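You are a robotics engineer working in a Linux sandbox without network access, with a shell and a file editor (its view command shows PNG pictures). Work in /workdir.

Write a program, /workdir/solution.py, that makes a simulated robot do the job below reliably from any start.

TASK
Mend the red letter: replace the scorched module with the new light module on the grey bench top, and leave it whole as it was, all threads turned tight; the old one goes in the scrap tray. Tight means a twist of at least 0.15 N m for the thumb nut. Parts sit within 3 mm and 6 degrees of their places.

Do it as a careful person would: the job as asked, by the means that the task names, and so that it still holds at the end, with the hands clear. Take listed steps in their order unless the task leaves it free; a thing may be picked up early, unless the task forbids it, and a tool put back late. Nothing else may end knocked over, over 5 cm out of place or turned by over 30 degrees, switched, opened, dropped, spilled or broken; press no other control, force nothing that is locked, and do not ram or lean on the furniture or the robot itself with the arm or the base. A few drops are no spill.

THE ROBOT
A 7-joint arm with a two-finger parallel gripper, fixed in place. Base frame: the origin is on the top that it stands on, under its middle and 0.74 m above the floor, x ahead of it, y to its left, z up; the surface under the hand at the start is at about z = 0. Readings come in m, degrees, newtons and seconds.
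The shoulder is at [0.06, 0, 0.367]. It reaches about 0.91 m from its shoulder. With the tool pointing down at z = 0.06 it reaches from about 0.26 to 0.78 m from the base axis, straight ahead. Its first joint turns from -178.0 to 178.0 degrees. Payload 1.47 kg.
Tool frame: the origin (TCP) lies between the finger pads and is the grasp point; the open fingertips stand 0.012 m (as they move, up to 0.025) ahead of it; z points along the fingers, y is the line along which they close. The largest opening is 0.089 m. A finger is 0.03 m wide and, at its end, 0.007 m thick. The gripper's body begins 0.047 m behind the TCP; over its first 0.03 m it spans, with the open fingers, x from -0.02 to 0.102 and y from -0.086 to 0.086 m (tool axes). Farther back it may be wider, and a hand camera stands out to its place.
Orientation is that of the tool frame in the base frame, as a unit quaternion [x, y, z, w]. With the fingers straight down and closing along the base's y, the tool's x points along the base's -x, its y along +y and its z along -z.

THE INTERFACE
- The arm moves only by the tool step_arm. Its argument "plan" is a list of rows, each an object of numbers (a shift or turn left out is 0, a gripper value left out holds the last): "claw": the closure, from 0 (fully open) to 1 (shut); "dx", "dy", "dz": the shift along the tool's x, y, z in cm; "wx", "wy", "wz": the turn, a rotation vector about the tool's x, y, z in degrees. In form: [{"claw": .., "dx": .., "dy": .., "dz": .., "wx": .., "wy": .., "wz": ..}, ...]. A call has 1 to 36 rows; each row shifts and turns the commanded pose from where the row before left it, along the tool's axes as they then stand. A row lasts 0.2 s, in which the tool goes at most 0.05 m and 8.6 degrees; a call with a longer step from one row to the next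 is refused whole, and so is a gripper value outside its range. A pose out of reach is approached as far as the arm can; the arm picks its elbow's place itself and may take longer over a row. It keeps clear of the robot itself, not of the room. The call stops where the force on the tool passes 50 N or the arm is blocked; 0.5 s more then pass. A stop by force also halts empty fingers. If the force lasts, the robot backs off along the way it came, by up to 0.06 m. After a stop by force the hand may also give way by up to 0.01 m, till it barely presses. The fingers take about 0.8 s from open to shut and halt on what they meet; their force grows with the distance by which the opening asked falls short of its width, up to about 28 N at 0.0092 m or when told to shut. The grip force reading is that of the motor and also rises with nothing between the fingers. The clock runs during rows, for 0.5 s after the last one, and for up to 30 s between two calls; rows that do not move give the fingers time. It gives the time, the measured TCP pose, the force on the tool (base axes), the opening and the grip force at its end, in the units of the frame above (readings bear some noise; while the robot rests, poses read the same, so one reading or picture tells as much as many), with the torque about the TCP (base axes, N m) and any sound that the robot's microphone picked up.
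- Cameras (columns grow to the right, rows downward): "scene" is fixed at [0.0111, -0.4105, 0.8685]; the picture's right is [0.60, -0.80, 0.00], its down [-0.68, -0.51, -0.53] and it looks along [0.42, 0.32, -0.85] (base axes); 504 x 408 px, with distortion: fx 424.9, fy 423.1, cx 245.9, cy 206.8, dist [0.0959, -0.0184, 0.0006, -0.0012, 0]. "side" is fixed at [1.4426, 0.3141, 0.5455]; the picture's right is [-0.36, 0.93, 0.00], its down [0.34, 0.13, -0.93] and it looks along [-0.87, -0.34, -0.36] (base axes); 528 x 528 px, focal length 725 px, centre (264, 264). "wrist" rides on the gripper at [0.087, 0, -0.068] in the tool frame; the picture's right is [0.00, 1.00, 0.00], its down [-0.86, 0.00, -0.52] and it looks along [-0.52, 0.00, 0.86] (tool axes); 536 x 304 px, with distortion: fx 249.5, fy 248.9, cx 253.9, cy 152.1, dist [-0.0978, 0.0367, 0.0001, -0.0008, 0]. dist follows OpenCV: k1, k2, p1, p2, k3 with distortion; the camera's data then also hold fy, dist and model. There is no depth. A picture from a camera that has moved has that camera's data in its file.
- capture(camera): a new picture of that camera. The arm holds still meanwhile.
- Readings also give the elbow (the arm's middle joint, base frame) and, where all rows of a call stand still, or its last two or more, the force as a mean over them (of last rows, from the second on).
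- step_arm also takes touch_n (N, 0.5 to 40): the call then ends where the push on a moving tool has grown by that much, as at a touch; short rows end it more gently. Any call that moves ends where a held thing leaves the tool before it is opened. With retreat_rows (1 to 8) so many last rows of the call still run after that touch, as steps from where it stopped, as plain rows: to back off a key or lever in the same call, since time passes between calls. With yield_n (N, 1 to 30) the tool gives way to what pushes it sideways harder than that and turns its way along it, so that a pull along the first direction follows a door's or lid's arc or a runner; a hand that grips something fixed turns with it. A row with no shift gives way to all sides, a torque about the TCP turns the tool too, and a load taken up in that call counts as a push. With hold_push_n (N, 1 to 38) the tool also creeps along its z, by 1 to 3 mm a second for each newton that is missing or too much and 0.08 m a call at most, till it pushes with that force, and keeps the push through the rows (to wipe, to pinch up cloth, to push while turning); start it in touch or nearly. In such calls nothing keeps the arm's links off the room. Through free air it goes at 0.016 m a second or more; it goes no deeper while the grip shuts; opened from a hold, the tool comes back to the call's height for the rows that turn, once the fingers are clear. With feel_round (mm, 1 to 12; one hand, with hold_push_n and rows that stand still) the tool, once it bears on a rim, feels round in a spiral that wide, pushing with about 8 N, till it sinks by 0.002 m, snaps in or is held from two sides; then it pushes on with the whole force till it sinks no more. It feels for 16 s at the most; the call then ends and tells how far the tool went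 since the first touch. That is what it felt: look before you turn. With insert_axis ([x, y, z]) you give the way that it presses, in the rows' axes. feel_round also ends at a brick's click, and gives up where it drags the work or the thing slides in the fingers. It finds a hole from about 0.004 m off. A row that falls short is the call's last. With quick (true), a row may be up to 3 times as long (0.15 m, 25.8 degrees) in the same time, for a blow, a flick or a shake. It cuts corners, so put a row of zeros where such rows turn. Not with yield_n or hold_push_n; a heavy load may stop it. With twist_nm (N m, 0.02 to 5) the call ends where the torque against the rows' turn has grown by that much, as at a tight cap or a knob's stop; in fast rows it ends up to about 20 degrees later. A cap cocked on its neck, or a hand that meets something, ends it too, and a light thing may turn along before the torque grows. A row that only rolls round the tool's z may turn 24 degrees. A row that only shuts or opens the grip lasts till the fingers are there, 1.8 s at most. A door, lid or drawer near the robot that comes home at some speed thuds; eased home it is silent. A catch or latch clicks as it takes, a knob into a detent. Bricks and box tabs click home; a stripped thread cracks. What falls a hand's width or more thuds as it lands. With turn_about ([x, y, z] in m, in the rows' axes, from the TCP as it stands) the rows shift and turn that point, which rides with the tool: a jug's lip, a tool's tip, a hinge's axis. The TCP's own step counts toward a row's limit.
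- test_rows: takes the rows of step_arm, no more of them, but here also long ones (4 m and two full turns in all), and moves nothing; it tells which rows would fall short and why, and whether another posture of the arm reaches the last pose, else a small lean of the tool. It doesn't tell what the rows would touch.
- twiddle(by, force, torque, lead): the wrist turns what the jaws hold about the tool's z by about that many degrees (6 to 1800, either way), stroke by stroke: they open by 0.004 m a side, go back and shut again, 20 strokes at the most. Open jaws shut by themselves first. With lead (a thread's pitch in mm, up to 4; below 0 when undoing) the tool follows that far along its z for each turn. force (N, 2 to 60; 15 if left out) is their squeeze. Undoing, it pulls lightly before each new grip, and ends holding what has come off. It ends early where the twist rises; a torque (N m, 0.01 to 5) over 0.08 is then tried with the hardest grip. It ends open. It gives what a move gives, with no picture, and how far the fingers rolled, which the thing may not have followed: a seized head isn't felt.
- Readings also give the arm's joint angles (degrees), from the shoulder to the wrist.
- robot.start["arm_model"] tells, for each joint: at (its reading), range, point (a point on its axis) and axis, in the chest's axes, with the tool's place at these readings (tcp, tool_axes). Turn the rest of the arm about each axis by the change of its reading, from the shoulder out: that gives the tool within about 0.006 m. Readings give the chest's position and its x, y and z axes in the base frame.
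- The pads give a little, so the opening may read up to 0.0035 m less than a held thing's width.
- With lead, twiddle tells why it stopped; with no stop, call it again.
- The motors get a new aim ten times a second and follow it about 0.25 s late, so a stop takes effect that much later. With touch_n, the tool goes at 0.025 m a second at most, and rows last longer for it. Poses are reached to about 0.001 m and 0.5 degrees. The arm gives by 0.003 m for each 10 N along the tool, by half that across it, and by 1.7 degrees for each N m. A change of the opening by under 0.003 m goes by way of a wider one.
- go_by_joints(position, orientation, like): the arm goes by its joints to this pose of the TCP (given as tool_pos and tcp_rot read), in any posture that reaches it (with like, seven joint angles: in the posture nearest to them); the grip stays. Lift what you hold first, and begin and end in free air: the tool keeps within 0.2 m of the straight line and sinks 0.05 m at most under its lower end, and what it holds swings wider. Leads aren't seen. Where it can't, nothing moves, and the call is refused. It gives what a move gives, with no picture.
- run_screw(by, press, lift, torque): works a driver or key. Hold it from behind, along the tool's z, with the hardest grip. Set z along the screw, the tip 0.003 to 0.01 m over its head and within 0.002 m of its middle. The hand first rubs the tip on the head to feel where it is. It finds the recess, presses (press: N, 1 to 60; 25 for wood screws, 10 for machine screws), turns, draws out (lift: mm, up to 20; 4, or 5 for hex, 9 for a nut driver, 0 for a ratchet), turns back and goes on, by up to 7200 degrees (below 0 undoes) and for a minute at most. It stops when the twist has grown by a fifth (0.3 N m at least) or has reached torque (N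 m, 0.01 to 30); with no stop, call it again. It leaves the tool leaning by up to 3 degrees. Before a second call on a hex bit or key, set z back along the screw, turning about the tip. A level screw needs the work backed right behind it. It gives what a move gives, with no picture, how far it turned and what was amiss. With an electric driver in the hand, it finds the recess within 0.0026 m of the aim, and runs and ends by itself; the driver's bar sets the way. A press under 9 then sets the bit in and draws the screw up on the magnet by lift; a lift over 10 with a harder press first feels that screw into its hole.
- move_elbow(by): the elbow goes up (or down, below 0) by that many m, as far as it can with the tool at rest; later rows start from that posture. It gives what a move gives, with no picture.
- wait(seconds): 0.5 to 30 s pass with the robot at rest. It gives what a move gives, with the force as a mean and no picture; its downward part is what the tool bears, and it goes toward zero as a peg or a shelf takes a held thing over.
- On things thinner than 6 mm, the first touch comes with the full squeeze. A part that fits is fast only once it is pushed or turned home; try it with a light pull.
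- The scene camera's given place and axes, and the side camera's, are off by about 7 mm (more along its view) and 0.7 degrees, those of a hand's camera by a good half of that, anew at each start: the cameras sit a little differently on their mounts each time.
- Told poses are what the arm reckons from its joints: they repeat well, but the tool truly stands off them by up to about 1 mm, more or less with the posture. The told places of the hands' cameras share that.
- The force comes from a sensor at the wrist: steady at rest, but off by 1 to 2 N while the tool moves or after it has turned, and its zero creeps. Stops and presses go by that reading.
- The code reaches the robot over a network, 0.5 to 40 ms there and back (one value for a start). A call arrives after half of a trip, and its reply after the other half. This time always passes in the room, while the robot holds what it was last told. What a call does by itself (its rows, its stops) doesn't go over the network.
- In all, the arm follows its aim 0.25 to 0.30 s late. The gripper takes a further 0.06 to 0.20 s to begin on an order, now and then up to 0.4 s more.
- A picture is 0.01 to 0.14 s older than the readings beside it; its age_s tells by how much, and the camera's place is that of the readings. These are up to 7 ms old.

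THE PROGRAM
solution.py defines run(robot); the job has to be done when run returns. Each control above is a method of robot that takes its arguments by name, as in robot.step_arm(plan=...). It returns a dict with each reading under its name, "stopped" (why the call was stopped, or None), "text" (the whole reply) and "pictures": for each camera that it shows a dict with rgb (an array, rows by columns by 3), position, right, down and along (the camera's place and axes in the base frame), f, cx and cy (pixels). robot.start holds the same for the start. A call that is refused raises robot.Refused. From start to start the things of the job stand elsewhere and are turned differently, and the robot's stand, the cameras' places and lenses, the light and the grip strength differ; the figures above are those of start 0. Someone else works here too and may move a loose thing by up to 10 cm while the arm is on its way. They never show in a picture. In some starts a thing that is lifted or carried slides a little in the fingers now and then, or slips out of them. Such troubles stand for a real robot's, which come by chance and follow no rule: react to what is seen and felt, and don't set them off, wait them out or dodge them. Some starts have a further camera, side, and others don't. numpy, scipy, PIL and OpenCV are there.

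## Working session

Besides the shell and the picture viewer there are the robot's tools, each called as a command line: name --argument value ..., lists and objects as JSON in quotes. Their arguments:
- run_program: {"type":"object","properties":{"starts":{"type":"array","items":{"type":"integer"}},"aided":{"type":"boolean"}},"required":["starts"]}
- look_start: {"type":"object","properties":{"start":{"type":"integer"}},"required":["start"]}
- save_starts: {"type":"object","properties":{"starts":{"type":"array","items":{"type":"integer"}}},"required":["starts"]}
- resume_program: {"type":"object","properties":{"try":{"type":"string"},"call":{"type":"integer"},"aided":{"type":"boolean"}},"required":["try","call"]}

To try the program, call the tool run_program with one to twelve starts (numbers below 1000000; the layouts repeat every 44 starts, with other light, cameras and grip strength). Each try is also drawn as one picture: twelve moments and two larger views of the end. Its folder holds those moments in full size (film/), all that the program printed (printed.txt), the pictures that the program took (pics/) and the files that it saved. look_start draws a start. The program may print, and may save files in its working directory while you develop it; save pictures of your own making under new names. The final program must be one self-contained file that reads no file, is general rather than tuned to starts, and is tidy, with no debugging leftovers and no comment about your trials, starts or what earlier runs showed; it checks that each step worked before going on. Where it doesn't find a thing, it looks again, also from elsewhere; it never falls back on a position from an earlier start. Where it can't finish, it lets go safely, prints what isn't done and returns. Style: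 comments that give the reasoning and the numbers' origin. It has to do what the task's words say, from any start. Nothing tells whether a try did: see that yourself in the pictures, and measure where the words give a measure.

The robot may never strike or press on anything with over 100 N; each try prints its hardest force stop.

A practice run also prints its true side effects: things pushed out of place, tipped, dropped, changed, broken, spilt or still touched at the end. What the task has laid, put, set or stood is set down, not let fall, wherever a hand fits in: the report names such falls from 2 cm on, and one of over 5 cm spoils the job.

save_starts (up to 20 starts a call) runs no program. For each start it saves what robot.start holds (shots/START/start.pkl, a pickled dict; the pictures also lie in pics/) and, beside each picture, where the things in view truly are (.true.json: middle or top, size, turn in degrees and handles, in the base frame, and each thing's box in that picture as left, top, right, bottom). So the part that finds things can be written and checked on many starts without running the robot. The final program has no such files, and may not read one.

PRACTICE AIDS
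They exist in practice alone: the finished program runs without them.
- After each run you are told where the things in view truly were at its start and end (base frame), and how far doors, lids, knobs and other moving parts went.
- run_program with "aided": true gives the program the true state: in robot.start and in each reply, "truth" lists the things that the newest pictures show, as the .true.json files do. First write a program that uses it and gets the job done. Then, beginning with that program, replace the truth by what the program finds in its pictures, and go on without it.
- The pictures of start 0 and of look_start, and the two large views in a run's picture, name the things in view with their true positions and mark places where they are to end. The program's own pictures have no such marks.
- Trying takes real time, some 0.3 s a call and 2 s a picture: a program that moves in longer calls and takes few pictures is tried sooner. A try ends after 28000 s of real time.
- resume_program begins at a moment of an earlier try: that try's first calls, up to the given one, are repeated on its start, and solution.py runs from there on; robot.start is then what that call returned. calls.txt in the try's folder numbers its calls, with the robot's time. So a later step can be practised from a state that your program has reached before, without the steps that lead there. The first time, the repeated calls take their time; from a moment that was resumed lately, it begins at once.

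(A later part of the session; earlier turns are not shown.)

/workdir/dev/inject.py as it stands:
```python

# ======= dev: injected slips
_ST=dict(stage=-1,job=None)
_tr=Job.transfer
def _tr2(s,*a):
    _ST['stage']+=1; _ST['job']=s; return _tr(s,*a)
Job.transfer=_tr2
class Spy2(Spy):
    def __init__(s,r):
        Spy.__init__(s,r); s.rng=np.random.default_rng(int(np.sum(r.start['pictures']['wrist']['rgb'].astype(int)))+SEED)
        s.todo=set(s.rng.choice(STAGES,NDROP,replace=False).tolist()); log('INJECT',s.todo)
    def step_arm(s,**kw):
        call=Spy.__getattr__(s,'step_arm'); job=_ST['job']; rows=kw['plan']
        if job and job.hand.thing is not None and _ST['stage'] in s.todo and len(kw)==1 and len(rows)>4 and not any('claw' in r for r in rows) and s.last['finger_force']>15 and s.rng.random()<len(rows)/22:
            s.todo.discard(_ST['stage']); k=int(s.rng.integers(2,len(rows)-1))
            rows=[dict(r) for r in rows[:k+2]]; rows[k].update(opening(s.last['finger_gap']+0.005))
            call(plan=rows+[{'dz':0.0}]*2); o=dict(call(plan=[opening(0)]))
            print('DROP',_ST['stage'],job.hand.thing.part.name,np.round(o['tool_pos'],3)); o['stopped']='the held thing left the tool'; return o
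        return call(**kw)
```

```bash
cd /workdir && cat src/f_arm.py && cat src/e_room.py
```

```text
# ---------------------------------------------------------------- moving

# Just under what a row may do, and what a call may hold.
ROW_STEP, ROW_TURN, ROW_ROLL, ROWS_PER_CALL = 0.04, 8.0, 23.0, 36
FULL_GAP = 0.0887
# The arm follows its aim late: after two more rows it stands within 0.1 mm of where it stays.
SETTLE = [{"dz": 0.0}] * 2
# With the TCP this high, the fingers and what they hold pass 0.01 above the letter.
# Shell and plate go higher, since they may slide or tip that far and still be held.
TRAVEL_HEIGHT, SAG = 0.105, 0.03
# Strains up to the first figure leave ample room; beyond the second a move isn't made.
EASY, TOO_TIGHT = 1.0, 9.0
# In a move by the joints the tool must keep near a straight line, which it does over this many degrees.
SWING_STAGE = 50
# Where the arm may change its posture: the TCP's height, and its least distance from the arm's axis.
STATIONS = np.array([(height, radius) for height in (0.17, 0.24, 0.32) for radius in (0.24, 0.36)])

# A way to an option: a path of rows, and then perhaps a change of posture and an onward path.
Plan = namedtuple("Plan", "cost strain option path posture onward", defaults=[None] * 4)


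def line(a, b, step=ROW_STEP, angle=ROW_TURN):
    """Evenly spaced poses after a, up to b."""
    way, rotation = change(a, b)
    count = int(max(1, np.ceil(norm(way) / step), np.ceil(norm(rotation) / angle)))
    return [changed(a, way * k / count, rotation * k / count) for k in range(1, count + 1)]


def through(poses, step=ROW_STEP, angle=ROW_TURN):
    return [pose for a, b in zip(poses, poses[1:]) for pose in line(a, b, step, angle)]


def at_least(pose, z):
    return at_height(pose, max(z, pose[2, 3]))


def drawn_back(pose, z):
    """The tool moved back along its fingers until it is that high."""
    return pose @ shift(z=max(0, z - pose[2, 3]) / pose[2, 2])


def crossings(a, b, last_joint):
    """Ways from a to b: straight, round the arm's axis, or in a wider bow; rolling either way."""
    (near, first), (far, second) = bearing(a[:3, 3]), bearing(b[:3, 3])
    leans = [change(down(0, 0, 0, yaw_of(pose)), pose)[1] for pose in (a, b)]
    short = wrap(yaw_of(b) - yaw_of(a))
    length = norm(b[:3, 3] - a[:3, 3])
    curves = ((0, 0), (0.5, 0), (1, 0), (1, 0.4 * min(length, 0.2)))
    for roll in (short, short - np.copysign(360, short)):
        # The last joint takes up nearly all of a roll, and ends at 175 degrees.
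        if abs(last_joint + second - first - roll) > 230:
            continue
        for round_share, bow in curves if length > 0.05 else curves[:1]:
            count = int(max((1 + round_share) * length / ROW_STEP,
                            (abs(roll) + norm(leans[1] - leans[0])) / ROW_TURN)) + 1
            path = []
            for t in np.arange(1, count + 1) / count:
                radius = near + t * (far - near) + bow * np.sin(np.pi * t)
                point = a[:3, 3] + t * (b[:3, 3] - a[:3, 3])
                on_arc = apply(flat(*SHOULDER[:2], point[2], first + t * (second - first)), (radius, 0, 0))
                point += round_share * (on_arc - point)
                path.append(changed(down(*point, yaw_of(a) + t * roll), 0, leans[0] + t * (leans[1] - leans[0])))
            yield path


def rows_along(path):
    rows = []
    for a, b in zip(path, path[1:]):
        step, rotation = change(np.eye(4), inv(a) @ b)
        rows.append(dict(zip(("dx", "dy", "dz", "wx", "wy", "wz"), map(float, (*step * 100, *rotation)))))
    return rows


def opening(gap):
    """The row that asks the fingers for this gap."""
    return {"claw": float(np.clip(1 - gap / FULL_GAP, 0, 1))}


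def unhindered(stopped):
    if stopped:
        raise Trouble(f"the arm was stopped ({stopped})")


class Arm:
    """The robot's calls, with the readings that they leave."""

    def __init__(self, robot, room):
        self.robot, self.body, self.room = robot, Body(robot.start), room
        self.mount = np.eye(4)
        # Balls in the tool's frame for what is held.
        self.load = np.zeros((0, 4))
        self.read(robot.start)

    def read(self, reply):
        self.pose = shift(*reply["tool_pos"])
        self.pose[:3, :3] = Rotation.from_quat(reply["tcp_rot"]).as_matrix()
        self.joints, self.gap = np.array(reply["joint angles"]), reply["finger_gap"]
        stopped = reply["stopped"] or ""
        if "left the tool" in stopped:
            raise Lost("what was held slipped out of the fingers")
        if "out of reach" in reply["text"] or "robot's body" in stopped:
            raise OutOfReach("the arm fell short of a pose")
        return stopped

    def run_rows(self, rows, **limits):
        """Gives the reason if the rows were stopped, else None."""
        for first in range(0, len(rows), ROWS_PER_CALL):
            stopped = self.read(self.robot.step_arm(plan=rows[first:first + ROWS_PER_CALL], **limits))
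            if stopped:
                return stopped
        return None

    def follow(self, path):
        unhindered(self.run_rows(rows_along([self.pose, *path]) + SETTLE))

    def move(self, *goals, step=ROW_STEP):
        """Go in straight lines through free air."""
        self.follow(through([self.pose, *goals], step))

    def aloft(self, pose):
        """The pose drawn back to the travel height."""
        return drawn_back(pose, TRAVEL_HEIGHT + SAG * (len(self.load) > 0))

    def rise(self):
        if self.pose[2, 3] < self.aloft(self.pose)[2, 3] - 0.002:
            self.move(self.aloft(self.pose), step=0.02)

    def move_exactly(self, goal):
        """The arm goes in steps of 1 mm and 0.5 degrees: correct until the nearest step is reached."""
        for _ in range(4):
            self.move(goal)
            step, rotation = change(self.pose, goal)
            if np.abs(step[:2]).max() < 0.0005 and abs(rotation[2]) < 0.3:
                break

    def feel(self, goal, force, step=0.002):
        """Go slowly to the goal, or until the push has grown by that force; tells whether it did."""
        stopped = self.run_rows(rows_along([self.pose, *line(self.pose, goal, step)]), touch_n=force)
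        if stopped and "blocked" in stopped:
            raise Trouble(f"the arm was stopped ({stopped})")
        return bool(stopped)

    def roll(self, rows, **limits):
        """Run rows that roll the tool on the spot; where they run out of room, go back out of the corner."""
        first = self.pose
        try:
            return self.run_rows(rows, **limits)
        except OutOfReach:
            self.move(first)
            raise

    def rub(self):
        """Press lightly while spiralling out by 2 mm and in again, so that what stands on a rim finds its hole."""
        spiral = [self.pose @ shift(*apply(turn(z=1080 * t), (0.002 * np.sin(np.pi * t), 0, 0)))
                  for t in np.linspace(0, 1, 25)]
        self.run_rows(rows_along(spiral), hold_push_n=3)

    def open_to(self, gap):
        if abs(gap - self.gap) > 0.002:
            self.run_rows([opening(gap)])

    def look(self, camera="wrist"):
        picture = self.robot.capture(camera=camera)["pictures"][camera]
        return View(picture, self.mount, self.pose, self.gap) if camera == "wrist" else View(picture)

    def way_out(self, pose, height, least_radius):
        """The path into the open: up to that height, and that far or more from the arm's axis."""
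        back = self.aloft(pose)
        radius, direction = bearing(back[:3, 3])
        outwards = apply(turn(z=direction), (max(0, least_radius - radius), 0, 0))
        return through([pose, back, at_least(changed(back, outwards), height)], 0.02)

    def plan_rows(self, options, hand):
        """The best way by rows: across, and in from the travel height."""
        ways = []
        for index, (poses, _) in enumerate(options):
            end, work = self.aloft(poses[0]), through(poses, 0.02, 15)
            ways += [(index, across + line(end, poses[0], 0.02), work)
                     for across in crossings(self.pose, end, self.joints[6])]
        if not ways:
            return Plan(np.inf, np.inf)
        worst, mean, _ = self.body.trace(self.joints, [path + work for _, path, work in ways], hand, self.room)
        costs = worst + mean + [options[index][1] + 0.01 * len(path) for index, path, _ in ways]
        index, path, _ = ways[costs.argmin()]
        return Plan(costs.min(), worst[costs.argmin()], index, path)

    def arrivals(self, options, hand, stations):
        """Plans that begin in a posture at one of the stations, and lead to an option by rows."""
        works = [through([poses[0], *poses], 0.02, 15) for poses, _ in options]
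        postures = self.body.postures([work[0] for work in works])
        indices, postures = np.repeat(np.arange(len(options)), postures.shape[1]), postures.reshape(-1, 7)
        worst, mean, _ = self.body.trace(postures, [works[i] for i in indices], hand, self.room)
        # A short swing is preferred, and a forearm that isn't rolled, from which most places are reached.
        costs = (np.array([cost for _, cost in options])[indices] + EASY
                 + 0.002 * np.abs(postures - self.joints).max(1) + 0.004 * np.abs(postures[:, 4]))
        chosen = np.repeat(np.argsort(costs + worst + mean)[:50], len(stations))
        outs = [self.way_out(works[indices[k]][0], *stations[n % len(stations)]) for n, k in enumerate(chosen)]
        # Traced outwards, each posture gives the one from which rows should lead back to it.
        _, _, postures = self.body.trace(postures[chosen], outs, hand, self.room)
        worst, mean, _ = self.body.trace(postures, [out[::-1] + works[i] for out, i in zip(outs, indices[chosen])],
                                         hand, self.room)
        return [Plan(costs[k] + mean[n] + 0.01 * len(outs[n]), worst[n], indices[k], None, postures[n],
                     outs[n][::-1] + works[indices[k]][:1]) for n, k in enumerate(chosen)]

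    def plan_joints(self, options, hand, stations):
        """The best way with a change of posture, which is made from one station to another."""
        def room(points):
            return np.minimum(self.room(points), points[..., 2] - SHELL_TOP - NUT_HEIGHT) - 0.02

        arrivals, plans = self.arrivals(options, hand, stations), []
        postures = np.array([plan.posture for plan in arrivals])
        paths = [self.way_out(self.pose, *station) for station in stations]
        for path, leaving, _, left in zip(paths, *self.body.trace(self.joints, paths, hand, self.room)):
            swinging = np.max([self.body.strain(left + t * (postures - left), hand, room, by_rows=False)
                               for t in np.linspace(0, 1, 24)[1:]], 0)
            for plan, strain in zip(arrivals, swinging):
                strain = max(strain, leaving, plan.strain)
                plans.append(plan._replace(cost=plan.cost + strain + 0.01 * len(path), strain=strain, path=path))
        return min(plans, key=lambda plan: plan.cost)

    def go(self, options, limit=TOO_TIGHT):
        """Go to the first pose of the best option, in a posture fit for its further poses.

        An option is a list of poses and a cost for choosing it. Gives the index of the one chosen.
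        """
        hand = np.vstack([hand_balls(self.gap), self.load])
        # The arm may place its elbow otherwise than foreseen, or refuse: then plan anew from where it is.
        for attempt in range(4):
            self.rise()
            plans = [] if attempt else [self.plan_rows(options, hand)]
            if attempt or plans[0].strain > EASY or plans[0].cost > min(cost for _, cost in options) + 2 * EASY:
                plans.append(self.plan_joints(options, hand, STATIONS + 0.025 * attempt))
            # A cramped posture has to be left, by a way that is no worse than it.
            bound = max(limit, self.body.strain(self.joints[None], hand, self.room)[0] + EASY)
            plans = [plan for plan in plans if plan.strain < bound]
            if plans:
                try:
                    return self.carry_out(min(plans, key=lambda plan: plan.cost))
                except (OutOfReach, self.robot.Refused):
                    continue
        raise OutOfReach("the arm has no room for the move")

    def carry_out(self, plan):
        self.follow(plan.path)
        if plan.posture is not None:
            self.swing(self.joints, plan.posture)
            self.follow(line(self.pose, plan.onward[0]) + plan.onward[1:])
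        return plan.option

    def swing(self, first, last):
        """Go by the joints from one posture to another. With a load, only short stages may be accepted."""
        span, goal = np.abs(last - first)[:6].max(), self.body.tools(self.body.frames(last[None]))[0]
        if span < SWING_STAGE:
            orientation = Rotation.from_matrix(goal[:3, :3]).as_quat()
            try:
                return unhindered(self.read(self.robot.go_by_joints(
                    position=goal[:3, 3].tolist(), orientation=orientation.tolist(), like=last.tolist())))
            except self.robot.Refused:
                if span < SWING_STAGE / 4:
                    raise
        self.swing(first, (first + last) / 2)
        return self.swing((first + last) / 2, last)


# ---------------------------------------------------------------- the bench

def plain_patches(view):
    """Number the patches of a picture that are grey and have no edge in them; the rest is 0."""
    logs = np.log(cv2.GaussianBlur(view.rgb, (0, 0), 1.0) + 10)
    slopes = [cv2.Sobel(logs.mean(-1), -1, *order) / 8 for order in ((1, 0), (0, 1))]
    # Shadows change by under 2 % a pixel, the edge of the leaflet's paper by 5 % or more.
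    plain = (np.hypot(*slopes) < 0.022) & (np.ptp(logs, axis=-1) < 0.35)
    plain = cv2.morphologyEx(np.uint8(plain), cv2.MORPH_OPEN, disc(3))
    return cv2.connectedComponents(plain, connectivity=4)[1]


def disc(radius):
    return cv2.getStructuringElement(cv2.MORPH_ELLIPSE, (2 * int(radius) + 1,) * 2)


class Walls:
    """The corner in which the bench stands. Its walls are too plain to be told from the bench's top in
    a picture; they run 0.38 behind the letter's middle and 0.6 to its right, and leave the stand room."""

    def __init__(self, letter):
        self.into_corner = inv(at_height(letter, 0))
        self.corner = np.maximum((0.6, 0.38), apply(self.into_corner, SHOULDER)[:2] + 0.24)

    def distance(self, points):
        return (self.corner - apply(self.into_corner, points)[..., :2]).min(-1)


class Bench:
    """A map round the letter: where the bench is bare, and where tall things may stand."""

    HALF, CELL = 0.7, 0.005
    # The one tall thing is the leaflet, which leans away along the letter's stem at this slope.
    TALL, SLOPE = 0.27, np.radians(62)

    def __init__(self, views, letter, walls):
        self.letter, self.points = letter, level_grid(letter[:3, 3], self.HALF, self.CELL, 0)
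        beside = PLAQUE.distance(letter, self.points)
        bare = np.zeros(beside.shape, bool)
        for view in views:
            # The bench is that plain patch which borders on the plaque.
            seen = view.shows(self.points, [(SHELL, raised(letter, PLAQUE_TOP)), (PLAQUE, letter)])
            columns, rows = np.int32(view.project(self.points[seen]) + 0.5).T
            patches = plain_patches(view)[rows, columns]
            border = patches[(beside[seen] > 0.01) & (beside[seen] < 0.025)]
            bare[seen] |= np.isin(patches, [k for k in np.unique(border) if k and np.mean(border == k) > 0.12])
        under_stand = STAND.distance(shift(z=-STAND_LOW), self.points)
        self.elbow_room = self.depth(bare & (under_stand > 0) & (walls.distance(self.points) > 0))
        # The letter and the stand are known; gaps no wider than the tray hide only low things.
        low = np.uint8(bare | (beside < 0.015) | (under_stand < 0.06))
        low = cv2.morphologyEx(low, cv2.MORPH_CLOSE, disc(0.07 / self.CELL)) > 0
        self.inside_tall = self.depth(~low) - self.depth(low)

    def depth(self, region):
        return cv2.distanceTransform(np.uint8(region), cv2.DIST_L2, 5) * self.CELL

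    def at(self, chart, points):
        cells = np.int32((points[..., :2] - self.points[0, 0, :2]) / self.CELL + 0.5).clip(0, len(chart) - 1)
        return chart[cells[..., 1], cells[..., 0]]

    def distance(self, points):
        """About how far points are from the tall things."""
        z, stem = points[..., 2], self.letter[:3, 1]
        lean = np.maximum(z, 0) / np.tan(self.SLOPE)
        feet = points - np.clip((points - self.letter[:3, 3]) @ stem, -lean, lean)[..., None] * stem
        return np.maximum(-self.at(self.inside_tall, feet) * np.sin(self.SLOPE), z - self.TALL)
```

```bash
cd /workdir && cat src/g_eyes.py && cat dev/build.sh dev/lq.sh dev/lg.sh
```

```text
# ---------------------------------------------------------------- what is known

class Thing:
    """A part, with its seat: its pose on what carries it (another thing, the arm, or None for the bench)."""

    def __init__(self, part, base=None, seat=None):
        self.part, self.base, self.seat = part, base, seat
        # Whether a search found it just where a single look had missed it, as happens in poor light.
        self.faint = False

    @property
    def pose(self):
        return self.seat if self.base is None else self.base.pose @ self.seat

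    @pose.setter
    def pose(self, pose):
        self.seat = pose if self.base is None else inv(self.base.pose) @ pose

    def hand_to(self, base):
        self.base, self.pose = base, self.pose

    @property
    def upright(self):
        return tilt_of(self.pose) < 2


class Scene:
    """The things of the job, as they were last seen or left."""

    def __init__(self):
        self.letter, self.tray, self.new_module = Thing(LETTER), Thing(SCRAP_TRAY), Thing(LIGHT_MODULE)
        self.modules = [Thing(LIGHT_MODULE, self.letter, flat(x, y, BOARD_TOP, yaw)) for x, y, yaw in CRADLES]
        self.plate = Thing(REFLECTOR, self.letter, shift(z=PLATE_SEAT))
        self.shell = Thing(RED_SHELL, self.letter, shift(z=PLAQUE_TOP))
        self.nuts = [Thing(THUMB_NUT, self.letter, shift(*stud, SHELL_TOP)) for stud in STUDS]
        self.bench = self.walls = None

    def room(self, points):
        """How far points are from walls and tall things; until the bench is mapped, one may stand anywhere."""
        tall = points[..., 2] - Bench.TALL if self.bench is None else self.bench.distance(points)
        return tall if self.walls is None else np.minimum(tall, self.walls.distance(points))

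    def solids(self, but):
        """The (shape, pose) of all other things whose places are known."""
        things = [self.letter, self.tray, self.new_module, *self.modules, self.plate, self.shell, *self.nuts]
        return [(thing.part.shape, thing.pose) for thing in things if thing is not but and thing.seat is not None]

    def distance(self, points, but):
        """How far points are from the bench and from all other things."""
        return distance_from(self.solids(but), points)

    def bears(self, thing, pose):
        """Whether a small thing at that pose would rest on something, neither floating nor sunk in."""
        middle, *rest = self.distance(apply(pose, [thing.part.middle, (0, 0, 0), *thing.part.corners]), thing)
        # A nut may have a stud in its middle, and an overturned module rests on its lens.
        return middle > -STUD_RADIUS and -0.005 < min(rest) < LENS_RADIUS + 0.002

    def settled(self, thing, pose):
        """A measured pose, made exact if it is within the measuring error of standing level on something."""
        if tilt_of(pose) > (8 if thing.part.small else 1.5):
            return pose
        pose = flat(*pose[:3, 3], yaw_of(pose))
        below = self.distance(apply(raised(pose, 0.003), lifted(thing.part.shape.points[:, :2], 0)), thing).min()
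        return raised(pose, 0.003 - below) if 0 < below < 0.006 else pose

    def free_places(self, thing, outline, yaws, margin):
        """Places within easy reach where the outline lies that far from all else on the bench.

        Those near the letter and away from the walls come first.
        """
        outline, letter = lifted(outline[::3, :2], 0), self.letter.pose[:3, 3]
        middles = level_grid(letter, 0.44, 0.02, 0).reshape(-1, 3)
        costs = 3 * norm(middles - letter) + crowding(self.walls.distance(middles), 0.3)
        found = []
        for yaw in yaws:
            turned = turn(z=yaw_of(thing.pose) + yaw)
            free = self.bench.at(self.bench.elbow_room, middles[:, None] + apply(turned, outline)).min(1) > margin
            found += [(cost + abs(yaw) / 400, shift(*middle) @ turned)
                      for middle, cost in zip(middles[free], costs[free]) if 0.32 < bearing(middle)[0] < 0.64]
        places = []
        for cost, pose in sorted(found, key=lambda entry: entry[0]):
            if (len(places) < 16 and all(apart(pose, other.seat) > 0.05 for other in places)
                    and all(shape.distance(other, apply(pose, outline)).min() > margin
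                            for shape, other in self.solids(thing))):
                places.append(Place(pose, cost))
        return places


# A seat for a held thing, the cost of choosing it, and the roll that the hand is to make there.
Place = namedtuple("Place", "seat cost sweep", defaults=(0, 0))


# ---------------------------------------------------------------- looking

SURVEY_HEIGHT = 0.34
# A true match has 0.8 or more of its edge points on edges, a chance one about 0.4.
AGREES = 0.6
# Someone else may move a thing by 0.1.
MOVED_AT_MOST = 0.14


class Eyes:
    """Finds the things and keeps the scene up to date."""

    def __init__(self, arm, scene):
        self.arm, self.scene = arm, scene
        self.fixed = [camera for camera in arm.robot.start["pictures"] if camera != "wrist"]
        self.overview = []

    def look_down(self, point, z, roll=None, aside=0.0):
        """A wrist picture from over a point, or as near as the arm has room.

        The roll counts from the camera facing away from the arm's axis; without one, any will do.
        """
        radius, direction = bearing(point)
        yaws = yaw_of(self.arm.pose) + np.arange(0, 360, 45) if roll is None else [direction + roll]
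        frame = flat(*SHOULDER[:2], z, direction)
        self.arm.go([([down(*apply(frame, (np.clip(radius, 0.24, 0.62) + out, aside, 0)), yaw)], 10 * abs(out))
                     for yaw in yaws for out in (0, 0.05, -0.07)])
        return self.arm.look()

    def look_round(self, point, z, out):
        """Wrist pictures of a point from four sides, with the tool that far out from it."""
        views = []
        for yaw in bearing(point)[1] + np.array([-135, -45, 45, 135]) * np.sign(self.arm.joints[6] + 1e-3):
            try:
                self.arm.go([([down(*point[:2], z + up, yaw + more) @ shift(x=share * out)],
                              abs(more) / 30 + 1 - share + 20 * up)
                             for more in (0, -25, 25) for share in (1, 0) for up in (0, 0.06)], TOO_TIGHT / 2)
            except OutOfReach:
                continue
            views.append(self.arm.look())
        return views

    def letter_candidates(self):
        """Places that may be the letter: from the start's pictures, then from further round the robot."""
        views = [View(picture) for picture in self.arm.robot.start["pictures"].values()]
        for direction in (0, -50, 50, -90, 90, None):
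            found = [hit for view in views for hit in RED_SHELL.search(view, (0.3, 0, PLAQUE_TOP), 0.75, 2)]
            yield from (pose for score, pose in sorted(found, key=lambda hit: -hit[0]) if score > 0.42)
            if direction is not None:
                point = apply(flat(*SHOULDER[:2], 0, direction), (0.38, 0, 0))
                views = [self.look_down(point, SURVEY_HEIGHT), *map(self.arm.look, self.fixed)]

    def survey(self):
        """Find the letter, map the bench, and learn how the wrist camera sits."""
        self.arm.move(at_least(self.arm.pose, SURVEY_HEIGHT))
        for guess in self.letter_candidates():
            for _ in range(3):
                view = self.look_down(guess[:3, 3], SURVEY_HEIGHT)
                pose, share = best(fit([view], SHELL, hit) for _, hit in RED_SHELL.search(view, guess[:3, 3], 0.35, 2))
                if share < AGREES:
                    break
                if self.calibrate_on(pose):
                    return
        raise Trouble("the red letter wasn't found")

    def take_overview(self):
        self.overview = [self.look_down(self.scene.letter.pose[:3, 3], SURVEY_HEIGHT, roll)
                         for roll in (-135, -45, 45, 135)]

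    def map_bench(self):
        self.scene.bench = Bench(self.overview, self.scene.letter.pose, self.scene.walls)

    def calibrate_on(self, shell):
        """Come closer by stages, so that each stage's guess is within a few pixels."""
        letter = self.scene.letter
        letter.pose, self.scene.walls = at_height(shell, 0), Walls(shell)
        self.take_overview()
        views, before = list(self.overview), self.arm.mount
        for z, stations in ((SURVEY_HEIGHT, ()), (0.19, ((120, 0.07), (40, -0.08), (-40, 0.08), (-120, -0.07))),
                            (0.12, ((-100, 0), (0, 0), (100, 0)))):
            views += [self.look_down(letter.pose[:3, 3], z, *station) for station in stations]
            self.arm.mount, (shell, letter.pose) = calibrate(views, [(SHELL, shell), (PLAQUE, letter.pose)],
                                                             self.arm.mount)
            if min(fit([view], SHELL, shell, FIXED, 2)[1] for view in views) < 0.4:
                # The views don't agree: the letter has been moved meanwhile.
                self.arm.mount = before
                return False
            self.map_bench()
        return True

    def confirm(self, view, thing):
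        """Measure an upright thing that should be within a few mm of its known place; tells whether it is."""
        part, near, solids = thing.part, thing.pose, self.scene.solids(thing)
        pose, share = fit([view], part.shape, near, LEVEL, 8, solids)
        if share < 0.9:
            # Its edges may have been laid on neighbouring ones; another place counts if it is clearly better.
            other, more = best(fit([view], part.shape, near, LEVEL, 6, solids, nudge=nudge)
                               for nudge in lifted(circle(0, 0, 0.003, 6), 0))
            if more > share + 0.1:
                pose, share = other, more
        if share > AGREES:
            thing.pose = pose
            return True
        # Rounded edges fade in some lights; then it is enough that its colour shows there.
        return any(apart(hit, near) < 1.5 * part.cell for _, hit in part.search_near(view, near[:3, 3]))

    def still_there(self, view, thing):
        return self.confirm(view, thing) or thing.faint

    def sight_letter(self):
        """Measure the plaque anew: it lies loose, and creeps by a few mm when it is worked on."""
        scene, letter = self.scene, self.scene.letter
        # Without its covers, the pale circuit board passes for the plate.
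        part, seat = next(((thing.part, thing.seat[2, 3]) for thing in (scene.shell, scene.plate)
                           if thing.base is letter), (REFLECTOR, BOARD_TOP - PLATE_HEIGHT))
        for z, roll in ((0.17, None), (SURVEY_HEIGHT, 45), (0.17, 0), (SURVEY_HEIGHT, -45), (0.17, -60)):
            known = letter.pose
            view = self.look_down(known[:3, 3], z, roll)
            hits = [fit([view], part.shape, hit)[0] for _, hit in part.search(view, raised(known, seat)[:3, 3], 0.3)
                    if apart(hit, known) < MOVED_AT_MOST]
            pose, share = best(fit([view], PLAQUE, at_height(guess, 0), others=[
                (shape, guess @ inv(at_height(known, guess[2, 3])) @ place) for shape, place in scene.solids(letter)])
                for guess in [known, *hits])
            if share > AGREES:
                letter.pose = pose
                if z < SURVEY_HEIGHT and apart(pose, known) < 0.02:
                    return view
        raise Trouble("the letter is no longer found")

    def bench_views(self):
        """Ever more pictures of the bench: those at hand, new ones, and then from other places."""
        yield self.overview
        self.take_overview()
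        yield self.overview + [self.arm.look(camera) for camera in self.fixed]
        for point in self.places_round(self.scene.letter.pose[:3, 3], 0.25):
            yield self.look_round(point, 0.25, 0)

    def places_round(self, middle, radius):
        bench = self.scene.bench
        return [point for point in lifted(circle(*middle[:2], radius, 6), 0) if bench.at(bench.inside_tall, point) < 0]

    def find_on_bench(self, thing):
        """Find a thing that stands upright somewhere on the bench."""
        part, letter, bench = thing.part, self.scene.letter.pose, self.scene.bench
        for views in self.bench_views():
            hits = [hit for view in views for hit in part.search(view, letter[:3, 3], 0.55, 6)]
            tried = []
            for _, guess in sorted(hits, key=lambda hit: -hit[0]):
                # The leaflet shows the parts too, and the letter has modules of its own.
                place = guess[:3, 3]
                if (bench.at(bench.inside_tall, place) > 0.01 or PLAQUE.distance(letter, place) < 0.005
                        or any(apart(guess, other) < 0.03 for other in tried) or len(tried) > 3):
                    continue
                tried.append(guess)
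                try:
                    view = self.look_down(place, 0.15)
                except OutOfReach:
                    continue
                pose, share = best(fit([view], part.shape, hit, LEVEL, 8, self.scene.solids(thing))
                                   for _, hit in part.search_near(view, place) if apart(hit, guess) < 0.04)
                if share > AGREES:
                    thing.base, thing.seat = None, pose
                    return
        raise Trouble(f"the {part.name} wasn't found")

    def poses_of_large(self, thing, point):
        """Fits for a large thing round a point, perhaps lying tilted on top of others."""
        views, part = self.look_round(point, 0.3, 0), thing.part
        hits = [(*hit, view) for view in views for z in (0, 0.025, 0.05)
                for hit in part.search(view, (*point[:2], z), 0.3, 2) if apart(hit[1], shift(*point)) < 0.2]
        # One view gives the outline its place in the picture; all of them then give its height and tilt.
        guesses = [fit([view], part.shape, hit, FREE, 10)[0] for _, hit, view in sorted(hits, key=lambda h: -h[0])[:12]]
        yield best(fit(views, part.shape, guess, FREE, 14) for guess in guesses)

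    def poses_of_small(self, thing, point):
        """Fits for a small thing round a point, lying any way up: one for each likely place that has its colour."""
        views, solids, bench = self.look_round(point, 0.2, 0.03), self.scene.solids(thing), self.scene.bench
        colours, fallen = SIGNS[thing.part]
        for measure in colours if len(views) > 1 else ():
            places = [place for place in blobs(views, measure, point, 0.16, solids)
                      if bench.at(bench.inside_tall, place) < 0.01]
            ranked = sorted(((fallen(views, place, solids)[1], *place) for place in places[:8]), reverse=True)
            for place in [np.array(place) for share, *place in ranked[:2] if share > AGREES / 2]:
                pose, share = fallen(views + self.look_round(place, TRAVEL_HEIGHT, 0.05), place, solids)
                if self.scene.bears(thing, pose):
                    yield pose, share

    def find_loose(self, thing):
        """Find a thing that has fallen or been moved: first round its last place, then further off."""
        if thing.part.small:
            # The close looks go between the fingers; no other thing is held while a small one is sought.
            self.arm.rise()
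            self.arm.open_to(FULL_GAP)
        last = thing.pose[:3, 3]
        for point in [last, *self.places_round(last, 0.18)]:
            for pose, share in (self.poses_of_small if thing.part.small else self.poses_of_large)(thing, point):
                if share > AGREES:
                    thing.base, thing.seat = None, self.scene.settled(thing, pose)
                    return
        raise Trouble(f"the {thing.part.name} is no longer found")

    def find_again(self, thing):
        """Find a thing that isn't where it was known; the letter may have been moved with it."""
        letter, known = self.scene.letter, thing.pose
        if letter in (thing, thing.base):
            self.sight_letter()
        if thing is self.scene.tray:
            self.find_on_bench(thing)
        elif thing is not letter and apart(thing.pose, known) < 0.003:
            self.find_loose(thing)
        thing.faint = apart(thing.pose, known) < 0.003


#!/bin/bash
# build.sh [extra dev files]: dev build with logging;  build.sh final: tidy build; build.sh inject SEED NDROP STAGES
cd /workdir
if [ "$1" = final ]; then cat src/[a-z]_*.py > solution.py
elif [ "$1" = inject ]; then (cat src/[a-z]_*.py dev/wrap.py dev/main.py; echo "SEED,NDROP,STAGES=$2,$3,${4:-list(range(10))}"; cat dev/inject.py) > solution.py
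else cat src/[a-z]_*.py "$@" dev/wrap.py dev/main.py > solution.py; fi
python -c "import ast;ast.parse(open('solution.py').read())" && wc -l solution.py
#!/bin/bash
# lq.sh run n : last n lines, with joints, without forces
sed -e "s/{'stopped': .stopped in row \([0-9]*\): the force on the tool changed.*/STOP\1/" -e 's/ F \[[^]]*\] T \[[^]]*\]//' -e 's/, /,/g' -e 's/^[0-9]* //' -e 's/  */ /g' -e 's/; the commanded.*//' runs/$1/log.txt | grep -v "cap wrist\|^ File\|^ *[~^]\|PRINT\|^END\|^ fit\|^ search" | awk -v a="${3:-0}" -v b="${4:-9999}" '/^#[0-9]+/{n=substr($1,2)+0} n>=a && n<=b' | tail -n $2 | cut -c1-230
#!/bin/bash
# lg.sh run from to : compact log
sed -e "s/{'stopped': .stopped in row \([0-9]*\): the force on the tool changed.*/STOP\1/" -e "s/{'stopped': .stopped in row \([0-9]*\): the \(torque\|twist\).*/TWIST\1/" -e 's/ q \[[^]]*\]//' -e 's/, /,/g' -e 's/^[0-9]* //' runs/$1/log.txt | grep -v "cap wrist\|^  File\|^      *[~^]" | awk -v a="$2" -v b="$3" '/^#[0-9]+/{n=substr($1,2)+0} n>=a && n<=b' | cut -c1-${4:-170}
```

```bash
cd /workdir && cat src/e_body.py && dev/lq.sh 022_start72 60 690 730
```

```text
# ---------------------------------------------------------------- the arm's geometry

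SHOULDER = np.array([0.06, 0.0, 0.367])
# The robot's own stand, measured in pictures: the plate under the arm, and the mast on it.
STAND_LOW, STAND_TOP = 0.06, 0.10
STAND = Shape(1).solid(rectangle((-0.14, 0.14), (-0.135, 0.215)), STAND_LOW, STAND_TOP)
MAST, MAST_RADIUS = np.array([-0.095, 0.17]), 0.03
PEDESTAL_RADIUS, COLUMN_RADIUS = 0.115, 0.063
# The links as balls, sized to where the arm stops itself: the joint that carries the ball,
# its place from that joint with the arm stretched upright, and its radius.
SHOULDER_BALLS = np.array([(1, 0, 0.085, 0, 0.051), (1, 0, 0.075, 0.09, 0.058)])
ARM_BALLS = np.array([(3, 0, -0.025, 0, 0.075),                                 # elbow
                      (4, 0, 0, -0.2, 0.045), (4, 0, 0, -0.11, 0.052),          # forearm
                      (4, 0, -0.065, -0.07, 0.038), (4, 0, -0.087, 0, 0.036),   # its bow
                      (5, 0, 0, 0, 0.045), (5, -0.037, -0.04, 0, 0.038)])       # wrist
# The arm may swing its elbow otherwise than foreseen, which changes all joints but the fourth.
JOINT_MARGINS = np.array([10, 10, 10, 3, 10, 10, 10])
# Joint angles to begin a search from, for a tool straight ahead. Close to the stand only those with
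# a rolled forearm reach, as that sets the wrist beside the tool instead of behind it.
POSTURES = np.array([(-swing, 5, swing, 150, roll, 25, 0) for swing, roll in (
    (0, 0), (25, 15), (50, 40), (20, 60), (40, 85), (10, 100), (25, 125), (10, -40), (10, -80), (10, -120))]
    + [(-114, 57, 81, 171, -93, 56, 0), (-65, 34, 83, 173, 94, -34, 0), (-45, 9, 66, 170, 128, -10, 0)], float)


def hand_balls(gap):
    """The hand as balls: x, y, z in the tool's frame, and radius."""
    finger, hinge, knuckle = gap / 2 + 0.010, gap / 2 + 0.028, 0.037 + gap / 3
    return np.array([
        (0, gap / 2, 0.010, 0.016), (0, -gap / 2, 0.010, 0.016),        # fingertips
        (0, finger, -0.015, 0.018), (0, -finger, -0.015, 0.018),
        (0, hinge, -0.030, 0.022), (0, -hinge, -0.030, 0.022),
        (0, knuckle, -0.055, 0.020), (0, -knuckle, -0.055, 0.020),
        (0, 0.020, -0.100, 0.038), (0, -0.020, -0.100, 0.038),          # housing
        (0, 0, -0.170, 0.042), (0, 0, -0.245, 0.045),                   # flange and wrist
        (0.088, 0, -0.080, 0.027), (-0.050, 0, -0.100, 0.027)])         # camera, and the box opposite


def bearing(point):
    """Distance and direction of a point from the arm's first axis."""
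    x, y = point[:2] - SHOULDER[:2]
    return np.hypot(x, y), np.degrees(np.arctan2(y, x))


def stand_distance(points):
    """How far points are from the robot's fixed parts."""
    ground, z = points[..., :2], points[..., 2]
    pedestal = np.maximum(norm(ground) - PEDESTAL_RADIUS, z - STAND_LOW)
    column = np.hypot(norm(ground - SHOULDER[:2]), np.maximum(z - SHOULDER[2], 0)) - COLUMN_RADIUS
    return np.min([STAND.distance(np.eye(4), points), pedestal, column, norm(ground - MAST) - MAST_RADIUS], axis=0)


def carried(frames, points):
    """Each point moved by its own frame."""
    return (frames[..., :3, :3] @ points[..., None])[..., 0] + frames[..., :3, 3]


def crowding(margin, wanted):
    """A cost that is 0 with the wanted margin and 10 with none left."""
    return 10 * np.maximum(1 - margin / wanted, 0) ** 2


class Body:
    """Kinematics for many postures at once, from the model that the robot gives."""

    def __init__(self, start):
        model = start["arm_model"]
        chest = shift(*start["chest position"])
        chest[:3, :3] = np.transpose(start["chest axes"])
        self.limits, self.points = np.array(model["range"]), apply(chest, model["point"])
        self.axes = np.array(model["axis"]) @ chest[:3, :3].T
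        self.axes /= norm(self.axes)[:, None]
        tool = shift(*model["tcp"])
        tool[:3, :3] = Rotation.from_matrix(np.transpose(model["tool_axes"])).as_matrix()
        # Restate the model for all joints at 0.
        frames = self.frames(-np.array([model["at"]]))
        self.tool = frames[0, -1] @ chest @ tool
        (self.points,), (self.axes,) = self.lines(frames)

    def frames(self, joints):
        """How each link has moved from where it is with all joints at 0."""
        frames = [np.eye(4)]
        for point, axis, angle in zip(self.points, self.axes, np.radians(joints).T[..., None, None]):
            twist = np.zeros((4, 4))
            twist[:3, :3], twist[:3, 3] = np.cross(np.eye(3), axis), np.cross(point, axis)
            frames.append(frames[-1] @ (np.eye(4) + np.sin(angle) * twist + (1 - np.cos(angle)) * (twist @ twist)))
        return np.stack(frames[1:], 1)

    def lines(self, frames):
        """Each joint's point and axis."""
        return carried(frames, self.points), (frames[..., :3, :3] @ self.axes[..., None])[..., 0]

    def tools(self, frames):
        return frames[:, -1] @ self.tool

    def joint_effects(self, frames):
        """How each joint moves the tool; a turn counts as a shift on a lever of 0.3 m."""
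        points, axes = self.lines(frames)
        return np.concatenate([np.cross(axes, self.tools(frames)[:, None, :3, 3] - points), 0.3 * axes], -1)

    def middles(self, frames, balls):
        links = np.int32(balls[:, 0])
        return carried(frames[:, links], self.points[links] + balls[:, 1:4])

    def follow(self, joints, goals, stride=8):
        """Bring each posture to its goal by the least joint motion, as the arm does in rows.

        No joint turns by more than the stride at a time. Also gives how far each falls short.
        """
        joints, short = np.array(joints), np.full(len(goals), np.inf)
        for _ in range(14):
            moving = np.flatnonzero(short > 0.0003)
            if not len(moving):
                break
            frames = self.frames(joints[moving])
            tools, aims = self.tools(frames), goals[moving]
            turns = Rotation.from_matrix(aims[:, :3, :3] @ tools[:, :3, :3].transpose(0, 2, 1)).as_rotvec()
            error = np.hstack([aims[:, :3, 3] - tools[:, :3, 3], 0.3 * turns])
            columns = self.joint_effects(frames)
            square = columns.transpose(0, 2, 1) @ columns + 2e-5 * np.eye(6)
            step = np.degrees(columns @ np.linalg.solve(square, error[..., None]))[..., 0]
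            joints[moving] += step / np.maximum(1, np.abs(step).max(1, keepdims=True) / stride)
            short[moving] = norm(error)
        return joints, short

    def postures(self, goals):
        """For each goal a spread of postures, with the elbow swung and the forearm rolled either way."""
        kinds = np.vstack([POSTURES, POSTURES * (-1, 1, -1, 1, -1, 1, 1)])
        goals, joints = np.repeat(goals, len(kinds), axis=0), np.tile(kinds, (len(goals), 1))
        joints[:, 0] += [bearing(goal[:3, 3])[1] for goal in goals]
        joints[:, 6] = [yaw_of(tool) - yaw_of(goal) for tool, goal in zip(self.tools(self.frames(joints)), goals)]
        joints, _ = self.follow(joints, goals, 30)
        joints[:, 6] = wrap(joints[:, 6])
        return joints.reshape(-1, len(kinds), 7)

    def strain(self, joints, hand, room, by_rows=True):
        """How near each posture comes to a joint's end, to the robot itself or to things in the room."""
        frames = self.frames(joints)
        middles = np.hstack([carried(self.tools(frames)[:, None], hand[:, :3]), self.middles(frames, ARM_BALLS)])
        radii = np.append(hand[:, 3], ARM_BALLS[:, 4])
        shoulder = norm(middles[:, :, None] - self.middles(frames, SHOULDER_BALLS)[:, None]) - SHOULDER_BALLS[:, 4]
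        itself = np.minimum(stand_distance(middles), shoulder.min(-1))
        spare = (np.minimum(joints - self.limits[:, 0], self.limits[:, 1] - joints) / JOINT_MARGINS).min(1)
        # With upper arm and forearm both upright, the tool can't be leant sideways: a singular posture.
        effects = self.joint_effects(frames)
        weakest = np.sqrt(np.abs(np.linalg.eigvalsh(effects.transpose(0, 2, 1) @ effects)[:, 0]))
        elbow_height = middles[:, len(hand), 2]
        return np.max([crowding(spare, 1), by_rows * crowding(weakest, 0.04), crowding((itself - radii).min(1), 0.02),
                       crowding((room(middles) - radii).min(1) + 0.005, 0.03), crowding(elbow_height - 0.3, 0.22)], 0)

    def trace(self, joints, paths, hand, room):
        """Follow the paths from one posture, or each from its own: the worst and mean strains, and the last postures."""
        worst, mean = np.zeros(len(paths)), np.zeros(len(paths))
        joints, lengths = np.broadcast_to(joints, (len(paths), 7)).copy(), np.array([len(path) for path in paths])
        for k in range(lengths.max()):
            alive = np.flatnonzero((k < lengths) & (worst < 30))
            if len(alive):
                joints[alive], error = self.follow(joints[alive], np.array([paths[i][k] for i in alive]))
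                strain = self.strain(joints[alive], hand, room) + 100 * (error > 0.002)
                worst[alive] = np.maximum(worst[alive], strain)
                mean[alive] += strain / lengths[alive]
        return worst, mean, joints


#693 step touch_n=3 n=7 t1442 (449.3 -114.9 33.5 y45.1 t16.2) g22.8/28 q [-60,51,47,117,131,-26,152] 
#694 step touch_n=2 n=12 t1444 (449.5 -115.0 28.6 y45.1 t16.2) g22.8/28 q [-60,51,46,117,131,-25,152] STOP8
>> release
#695 step n=1 t1445 (449.5 -115.0 28.6 y45.1 t16.3) g36.8/0 q [-60,51,46,117,131,-25,152] 
#696 step n=5 t1447 (441.5 -123.1 67.1 y45.1 t16.3) g36.8/0 q [-66,48,52,118,135,-30,148] 
 confirm thumb nut (452.7 -112.3 0.1 y75.2 t0.3) -> (451.1 -112.8 0.1 y75.1 t0.3) share 0.81 
>> pick thumb nut(451.1 -112.8 0.1 y75.1 t0.3)
>> grasp thumb nut(451.1 -112.8 0.1 y75.1 t0.3)
#698 step n=4 t1448 (433.7 -131.1 104.3 y45.0 t16.3) g36.8/0 q [-73,45,58,119,139,-34,144] 
 plan_rows n12 cost 0.18 worst 0.12 opt 11 0.1s
#699 step n=7 t1450 (451.1 -111.7 68.4 y45.1 t0.5) g36.8/0 q [-44,47,41,111,132,-41,162] 
 confirm thumb nut (451.1 -112.8 0.1 y75.1 t0.3) -> (451.0 -112.4 0.1 y75.0 t0.3) share 0.78 
#701 step n=3 t1452 (450.8 -112.6 62.8 y45.1 t0.6) g36.8/0 q [-43,47,40,111,132,-41,162] 
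#702 step n=3 t1453 (450.8 -112.1 62.8 y45.1 t0.3) g36.8/0 q [-44,47,41,111,132,-40,161] 
#703 step touch_n=4 n=9 t1455 (451.0 -112.1 28.1 y44.6 t0.3) g36.8/0 q [-36,49,31,109,136,-34,159] 
>> shut_on
#704 step n=1 t1456 (451.0 -112.2 28.1 y44.6 t0.3) g22.8/28 q [-36,49,31,109,136,-34,159] 
#705 step n=1 t1457 (451.0 -112.2 28.1 y44.6 t0.3) g22.8/28 q [-36,49,31,109,136,-34,159] 
#707 step n=11 t1460 (451.1 -112.2 67.2 y44.6 t0.3) g22.8/28 q [-39,44,35,110,140,-38,156] 
>> bring letter(252.7 -112.2 -0.0 y180.0 t0.0)
#708 step n=4 t1462 (451.0 -111.7 105.5 y44.5 t0.3) g22.8/28 q [-42,40,38,110,143,-42,153] 
 plan_rows n36 cost 32.01 worst 30.84 opt 0 0.4s
 plan_joints cost 11.13 worst 6.70 opt 28 h 0.17 [ 48. 50. -100. 114. -130. -83. 54.] 1.2s
#709 step n=7 t1465 (451.2 -111.2 169.9 y44.6 t0.4) g22.8/28 q [-47,34,43,109,149,-49,147] 
#710 go_b t1467 (449.4 -284.3 178.3 y76.8 t33.2) g22.8/27 q [-34,36,24,109,115,-53,135] 
#711 go_b t1468 (508.8 -389.9 266.4 y139.1 t64.2) g22.8/28 q [-23,38,7,110,80,-57,124] 
#712 go_b t1470 (610.4 -383.7 369.4 y-149.2 t88.5) g22.8/28 q [-12,40,-10,110,44,-62,112] 
#713 go_b t1471 (699.7 -280.2 419.8 y-118.1 t81.6) g22.8/28 q [1,42,-29,111,9,-66,101] 
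#714 go_b t1472 (723.0 -146.2 395.9 y-86.4 t88.2) g22.8/28 q [10,42,-42,112,-26,-69,86] 
#715 go_b t1474 (665.4 -59.0 328.9 y-12.1 t63.4) g22.8/28 q [22,43,-60,113,-62,-71,75] 
#716 go_b t1476 (548.9 -51.0 287.7 y39.0 t32.5) g22.8/28 q [35,46,-80,113,-97,-76,66] 
#717 go_b t1477 (407.2 -96.6 319.6 y59.6 t0.1) g22.8/28 q [48,49,-100,113,-131,-82,55] 
#718 step n=20 t1482 (200.0 -38.5 108.8 y59.6 t0.0) g22.8/28 q [69,28,-107,174,-117,-31,22] 
 held thumb nut moved [0. 0. 0.] [0. 0. 0.] share 1.00 (199.6 -38.3 80.8 y90.0 t0.1) true (200.0 -38.0 81.0 y-173.0 t0.0)
 confirm letter (252.7 -112.2 -0.0 y180.0 t0.0) -> (252.8 -114.0 -0.0 y-180.0 t0.0) share 0.91 
>> insert
#720 step n=3 t1483 (199.4 -40.3 108.6 y59.6 t0.0) g22.8/28 q [68,28,-107,174,-117,-30,21] 
#721 step touch_n=4 n=5 t1484 (199.5 -40.5 100.7 y59.6 t0.0) g22.8/28 q [65,25,-104,174,-116,-27,19] {'out of reach,approached as far as the arm can': "row 3 (row 3: the arm would meet the robot's body; short b
#722 step n=1 t1485 (199.6 -40.7 100.6 y59.6 t0.5) g36.4/0 q [65,24,-104,174,-116,-26,18] 
#723 step n=5 t1487 (198.8 -40.4 140.5 y59.6 t0.5) g36.8/0 q [76,39,-116,173,-123,-43,26] 
>> fetch thumb nut(199.1 -40.3 72.7 y90.0 t0.1)
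>> unscrew thumb nut(199.1 -40.3 72.7 y90.0 t0.1)
>> grasp thumb nut(199.1 -40.3 72.7 y90.0 t0.0)
 plan_rows n24 cost 6.54 worst 1.94 opt 21 0.1s
 plan_joints cost 8.05 worst 1.94 opt 21 h 0.17 [ 72. 49. -123. 138. -140. -78. 76.] 0.9s
#724 step n=7 t1490 (199.2 -40.5 140.6 y30.1 t0.2) g36.8/0 q [73,47,-112,174,-118,-50,50] 
 confirm thumb nut (199.1 -40.3 72.7 y90.0 t0.0) -> (199.1 -40.3 72.7 y90.0 t0.0) share 0.09 UNSEEN
>> find_again thumb nut(199.1 -40.3 72.7 y90.0 t0.0)
>> sight_letter
 plan_rows n24 cost 0.04 worst 0.00 opt 0 0.2s
#726 step n=6 t1492 (266.6 -121.7 170.3 y30.1 t0.2) g36.8/0 q [48,43,-99,152,-123,-53,54] 
>> find_loose thumb nut(199.0 -39.5 72.7 y89.9 t0.0)
#728 step n=1 t1494 (266.5 -121.6 170.2 y30.1 t0.2) g88.8/0 q [48,43,-99,152,-123,-53,54] 
>> poses_of_small thumb nut(199.0 -39.5 72.7 y89.9 t0.0)
>> look_round
 plan_rows n12 cost 4.33 worst 2.64 opt 2 0.2s
 plan_joints cost 4.36 worst 1.16 opt 2 h 0.17 [ 48. 45. -97. 113. -134. -79. -92.] 0.9s
#729 step n=26 t1500 (199.4 -39.2 199.7 y-151.0 t0.3) g88.8/0 q [115,30,-146,164,-156,-44,-81] 
 plan_rows n12 cost 6.98 worst 3.68 opt 5 0.1s
 plan_joints cost 3.44 worst 1.33 opt 0 h 0.17 [ 60. 42. -105. 149. -130. -56. 157.] 0.8s
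```

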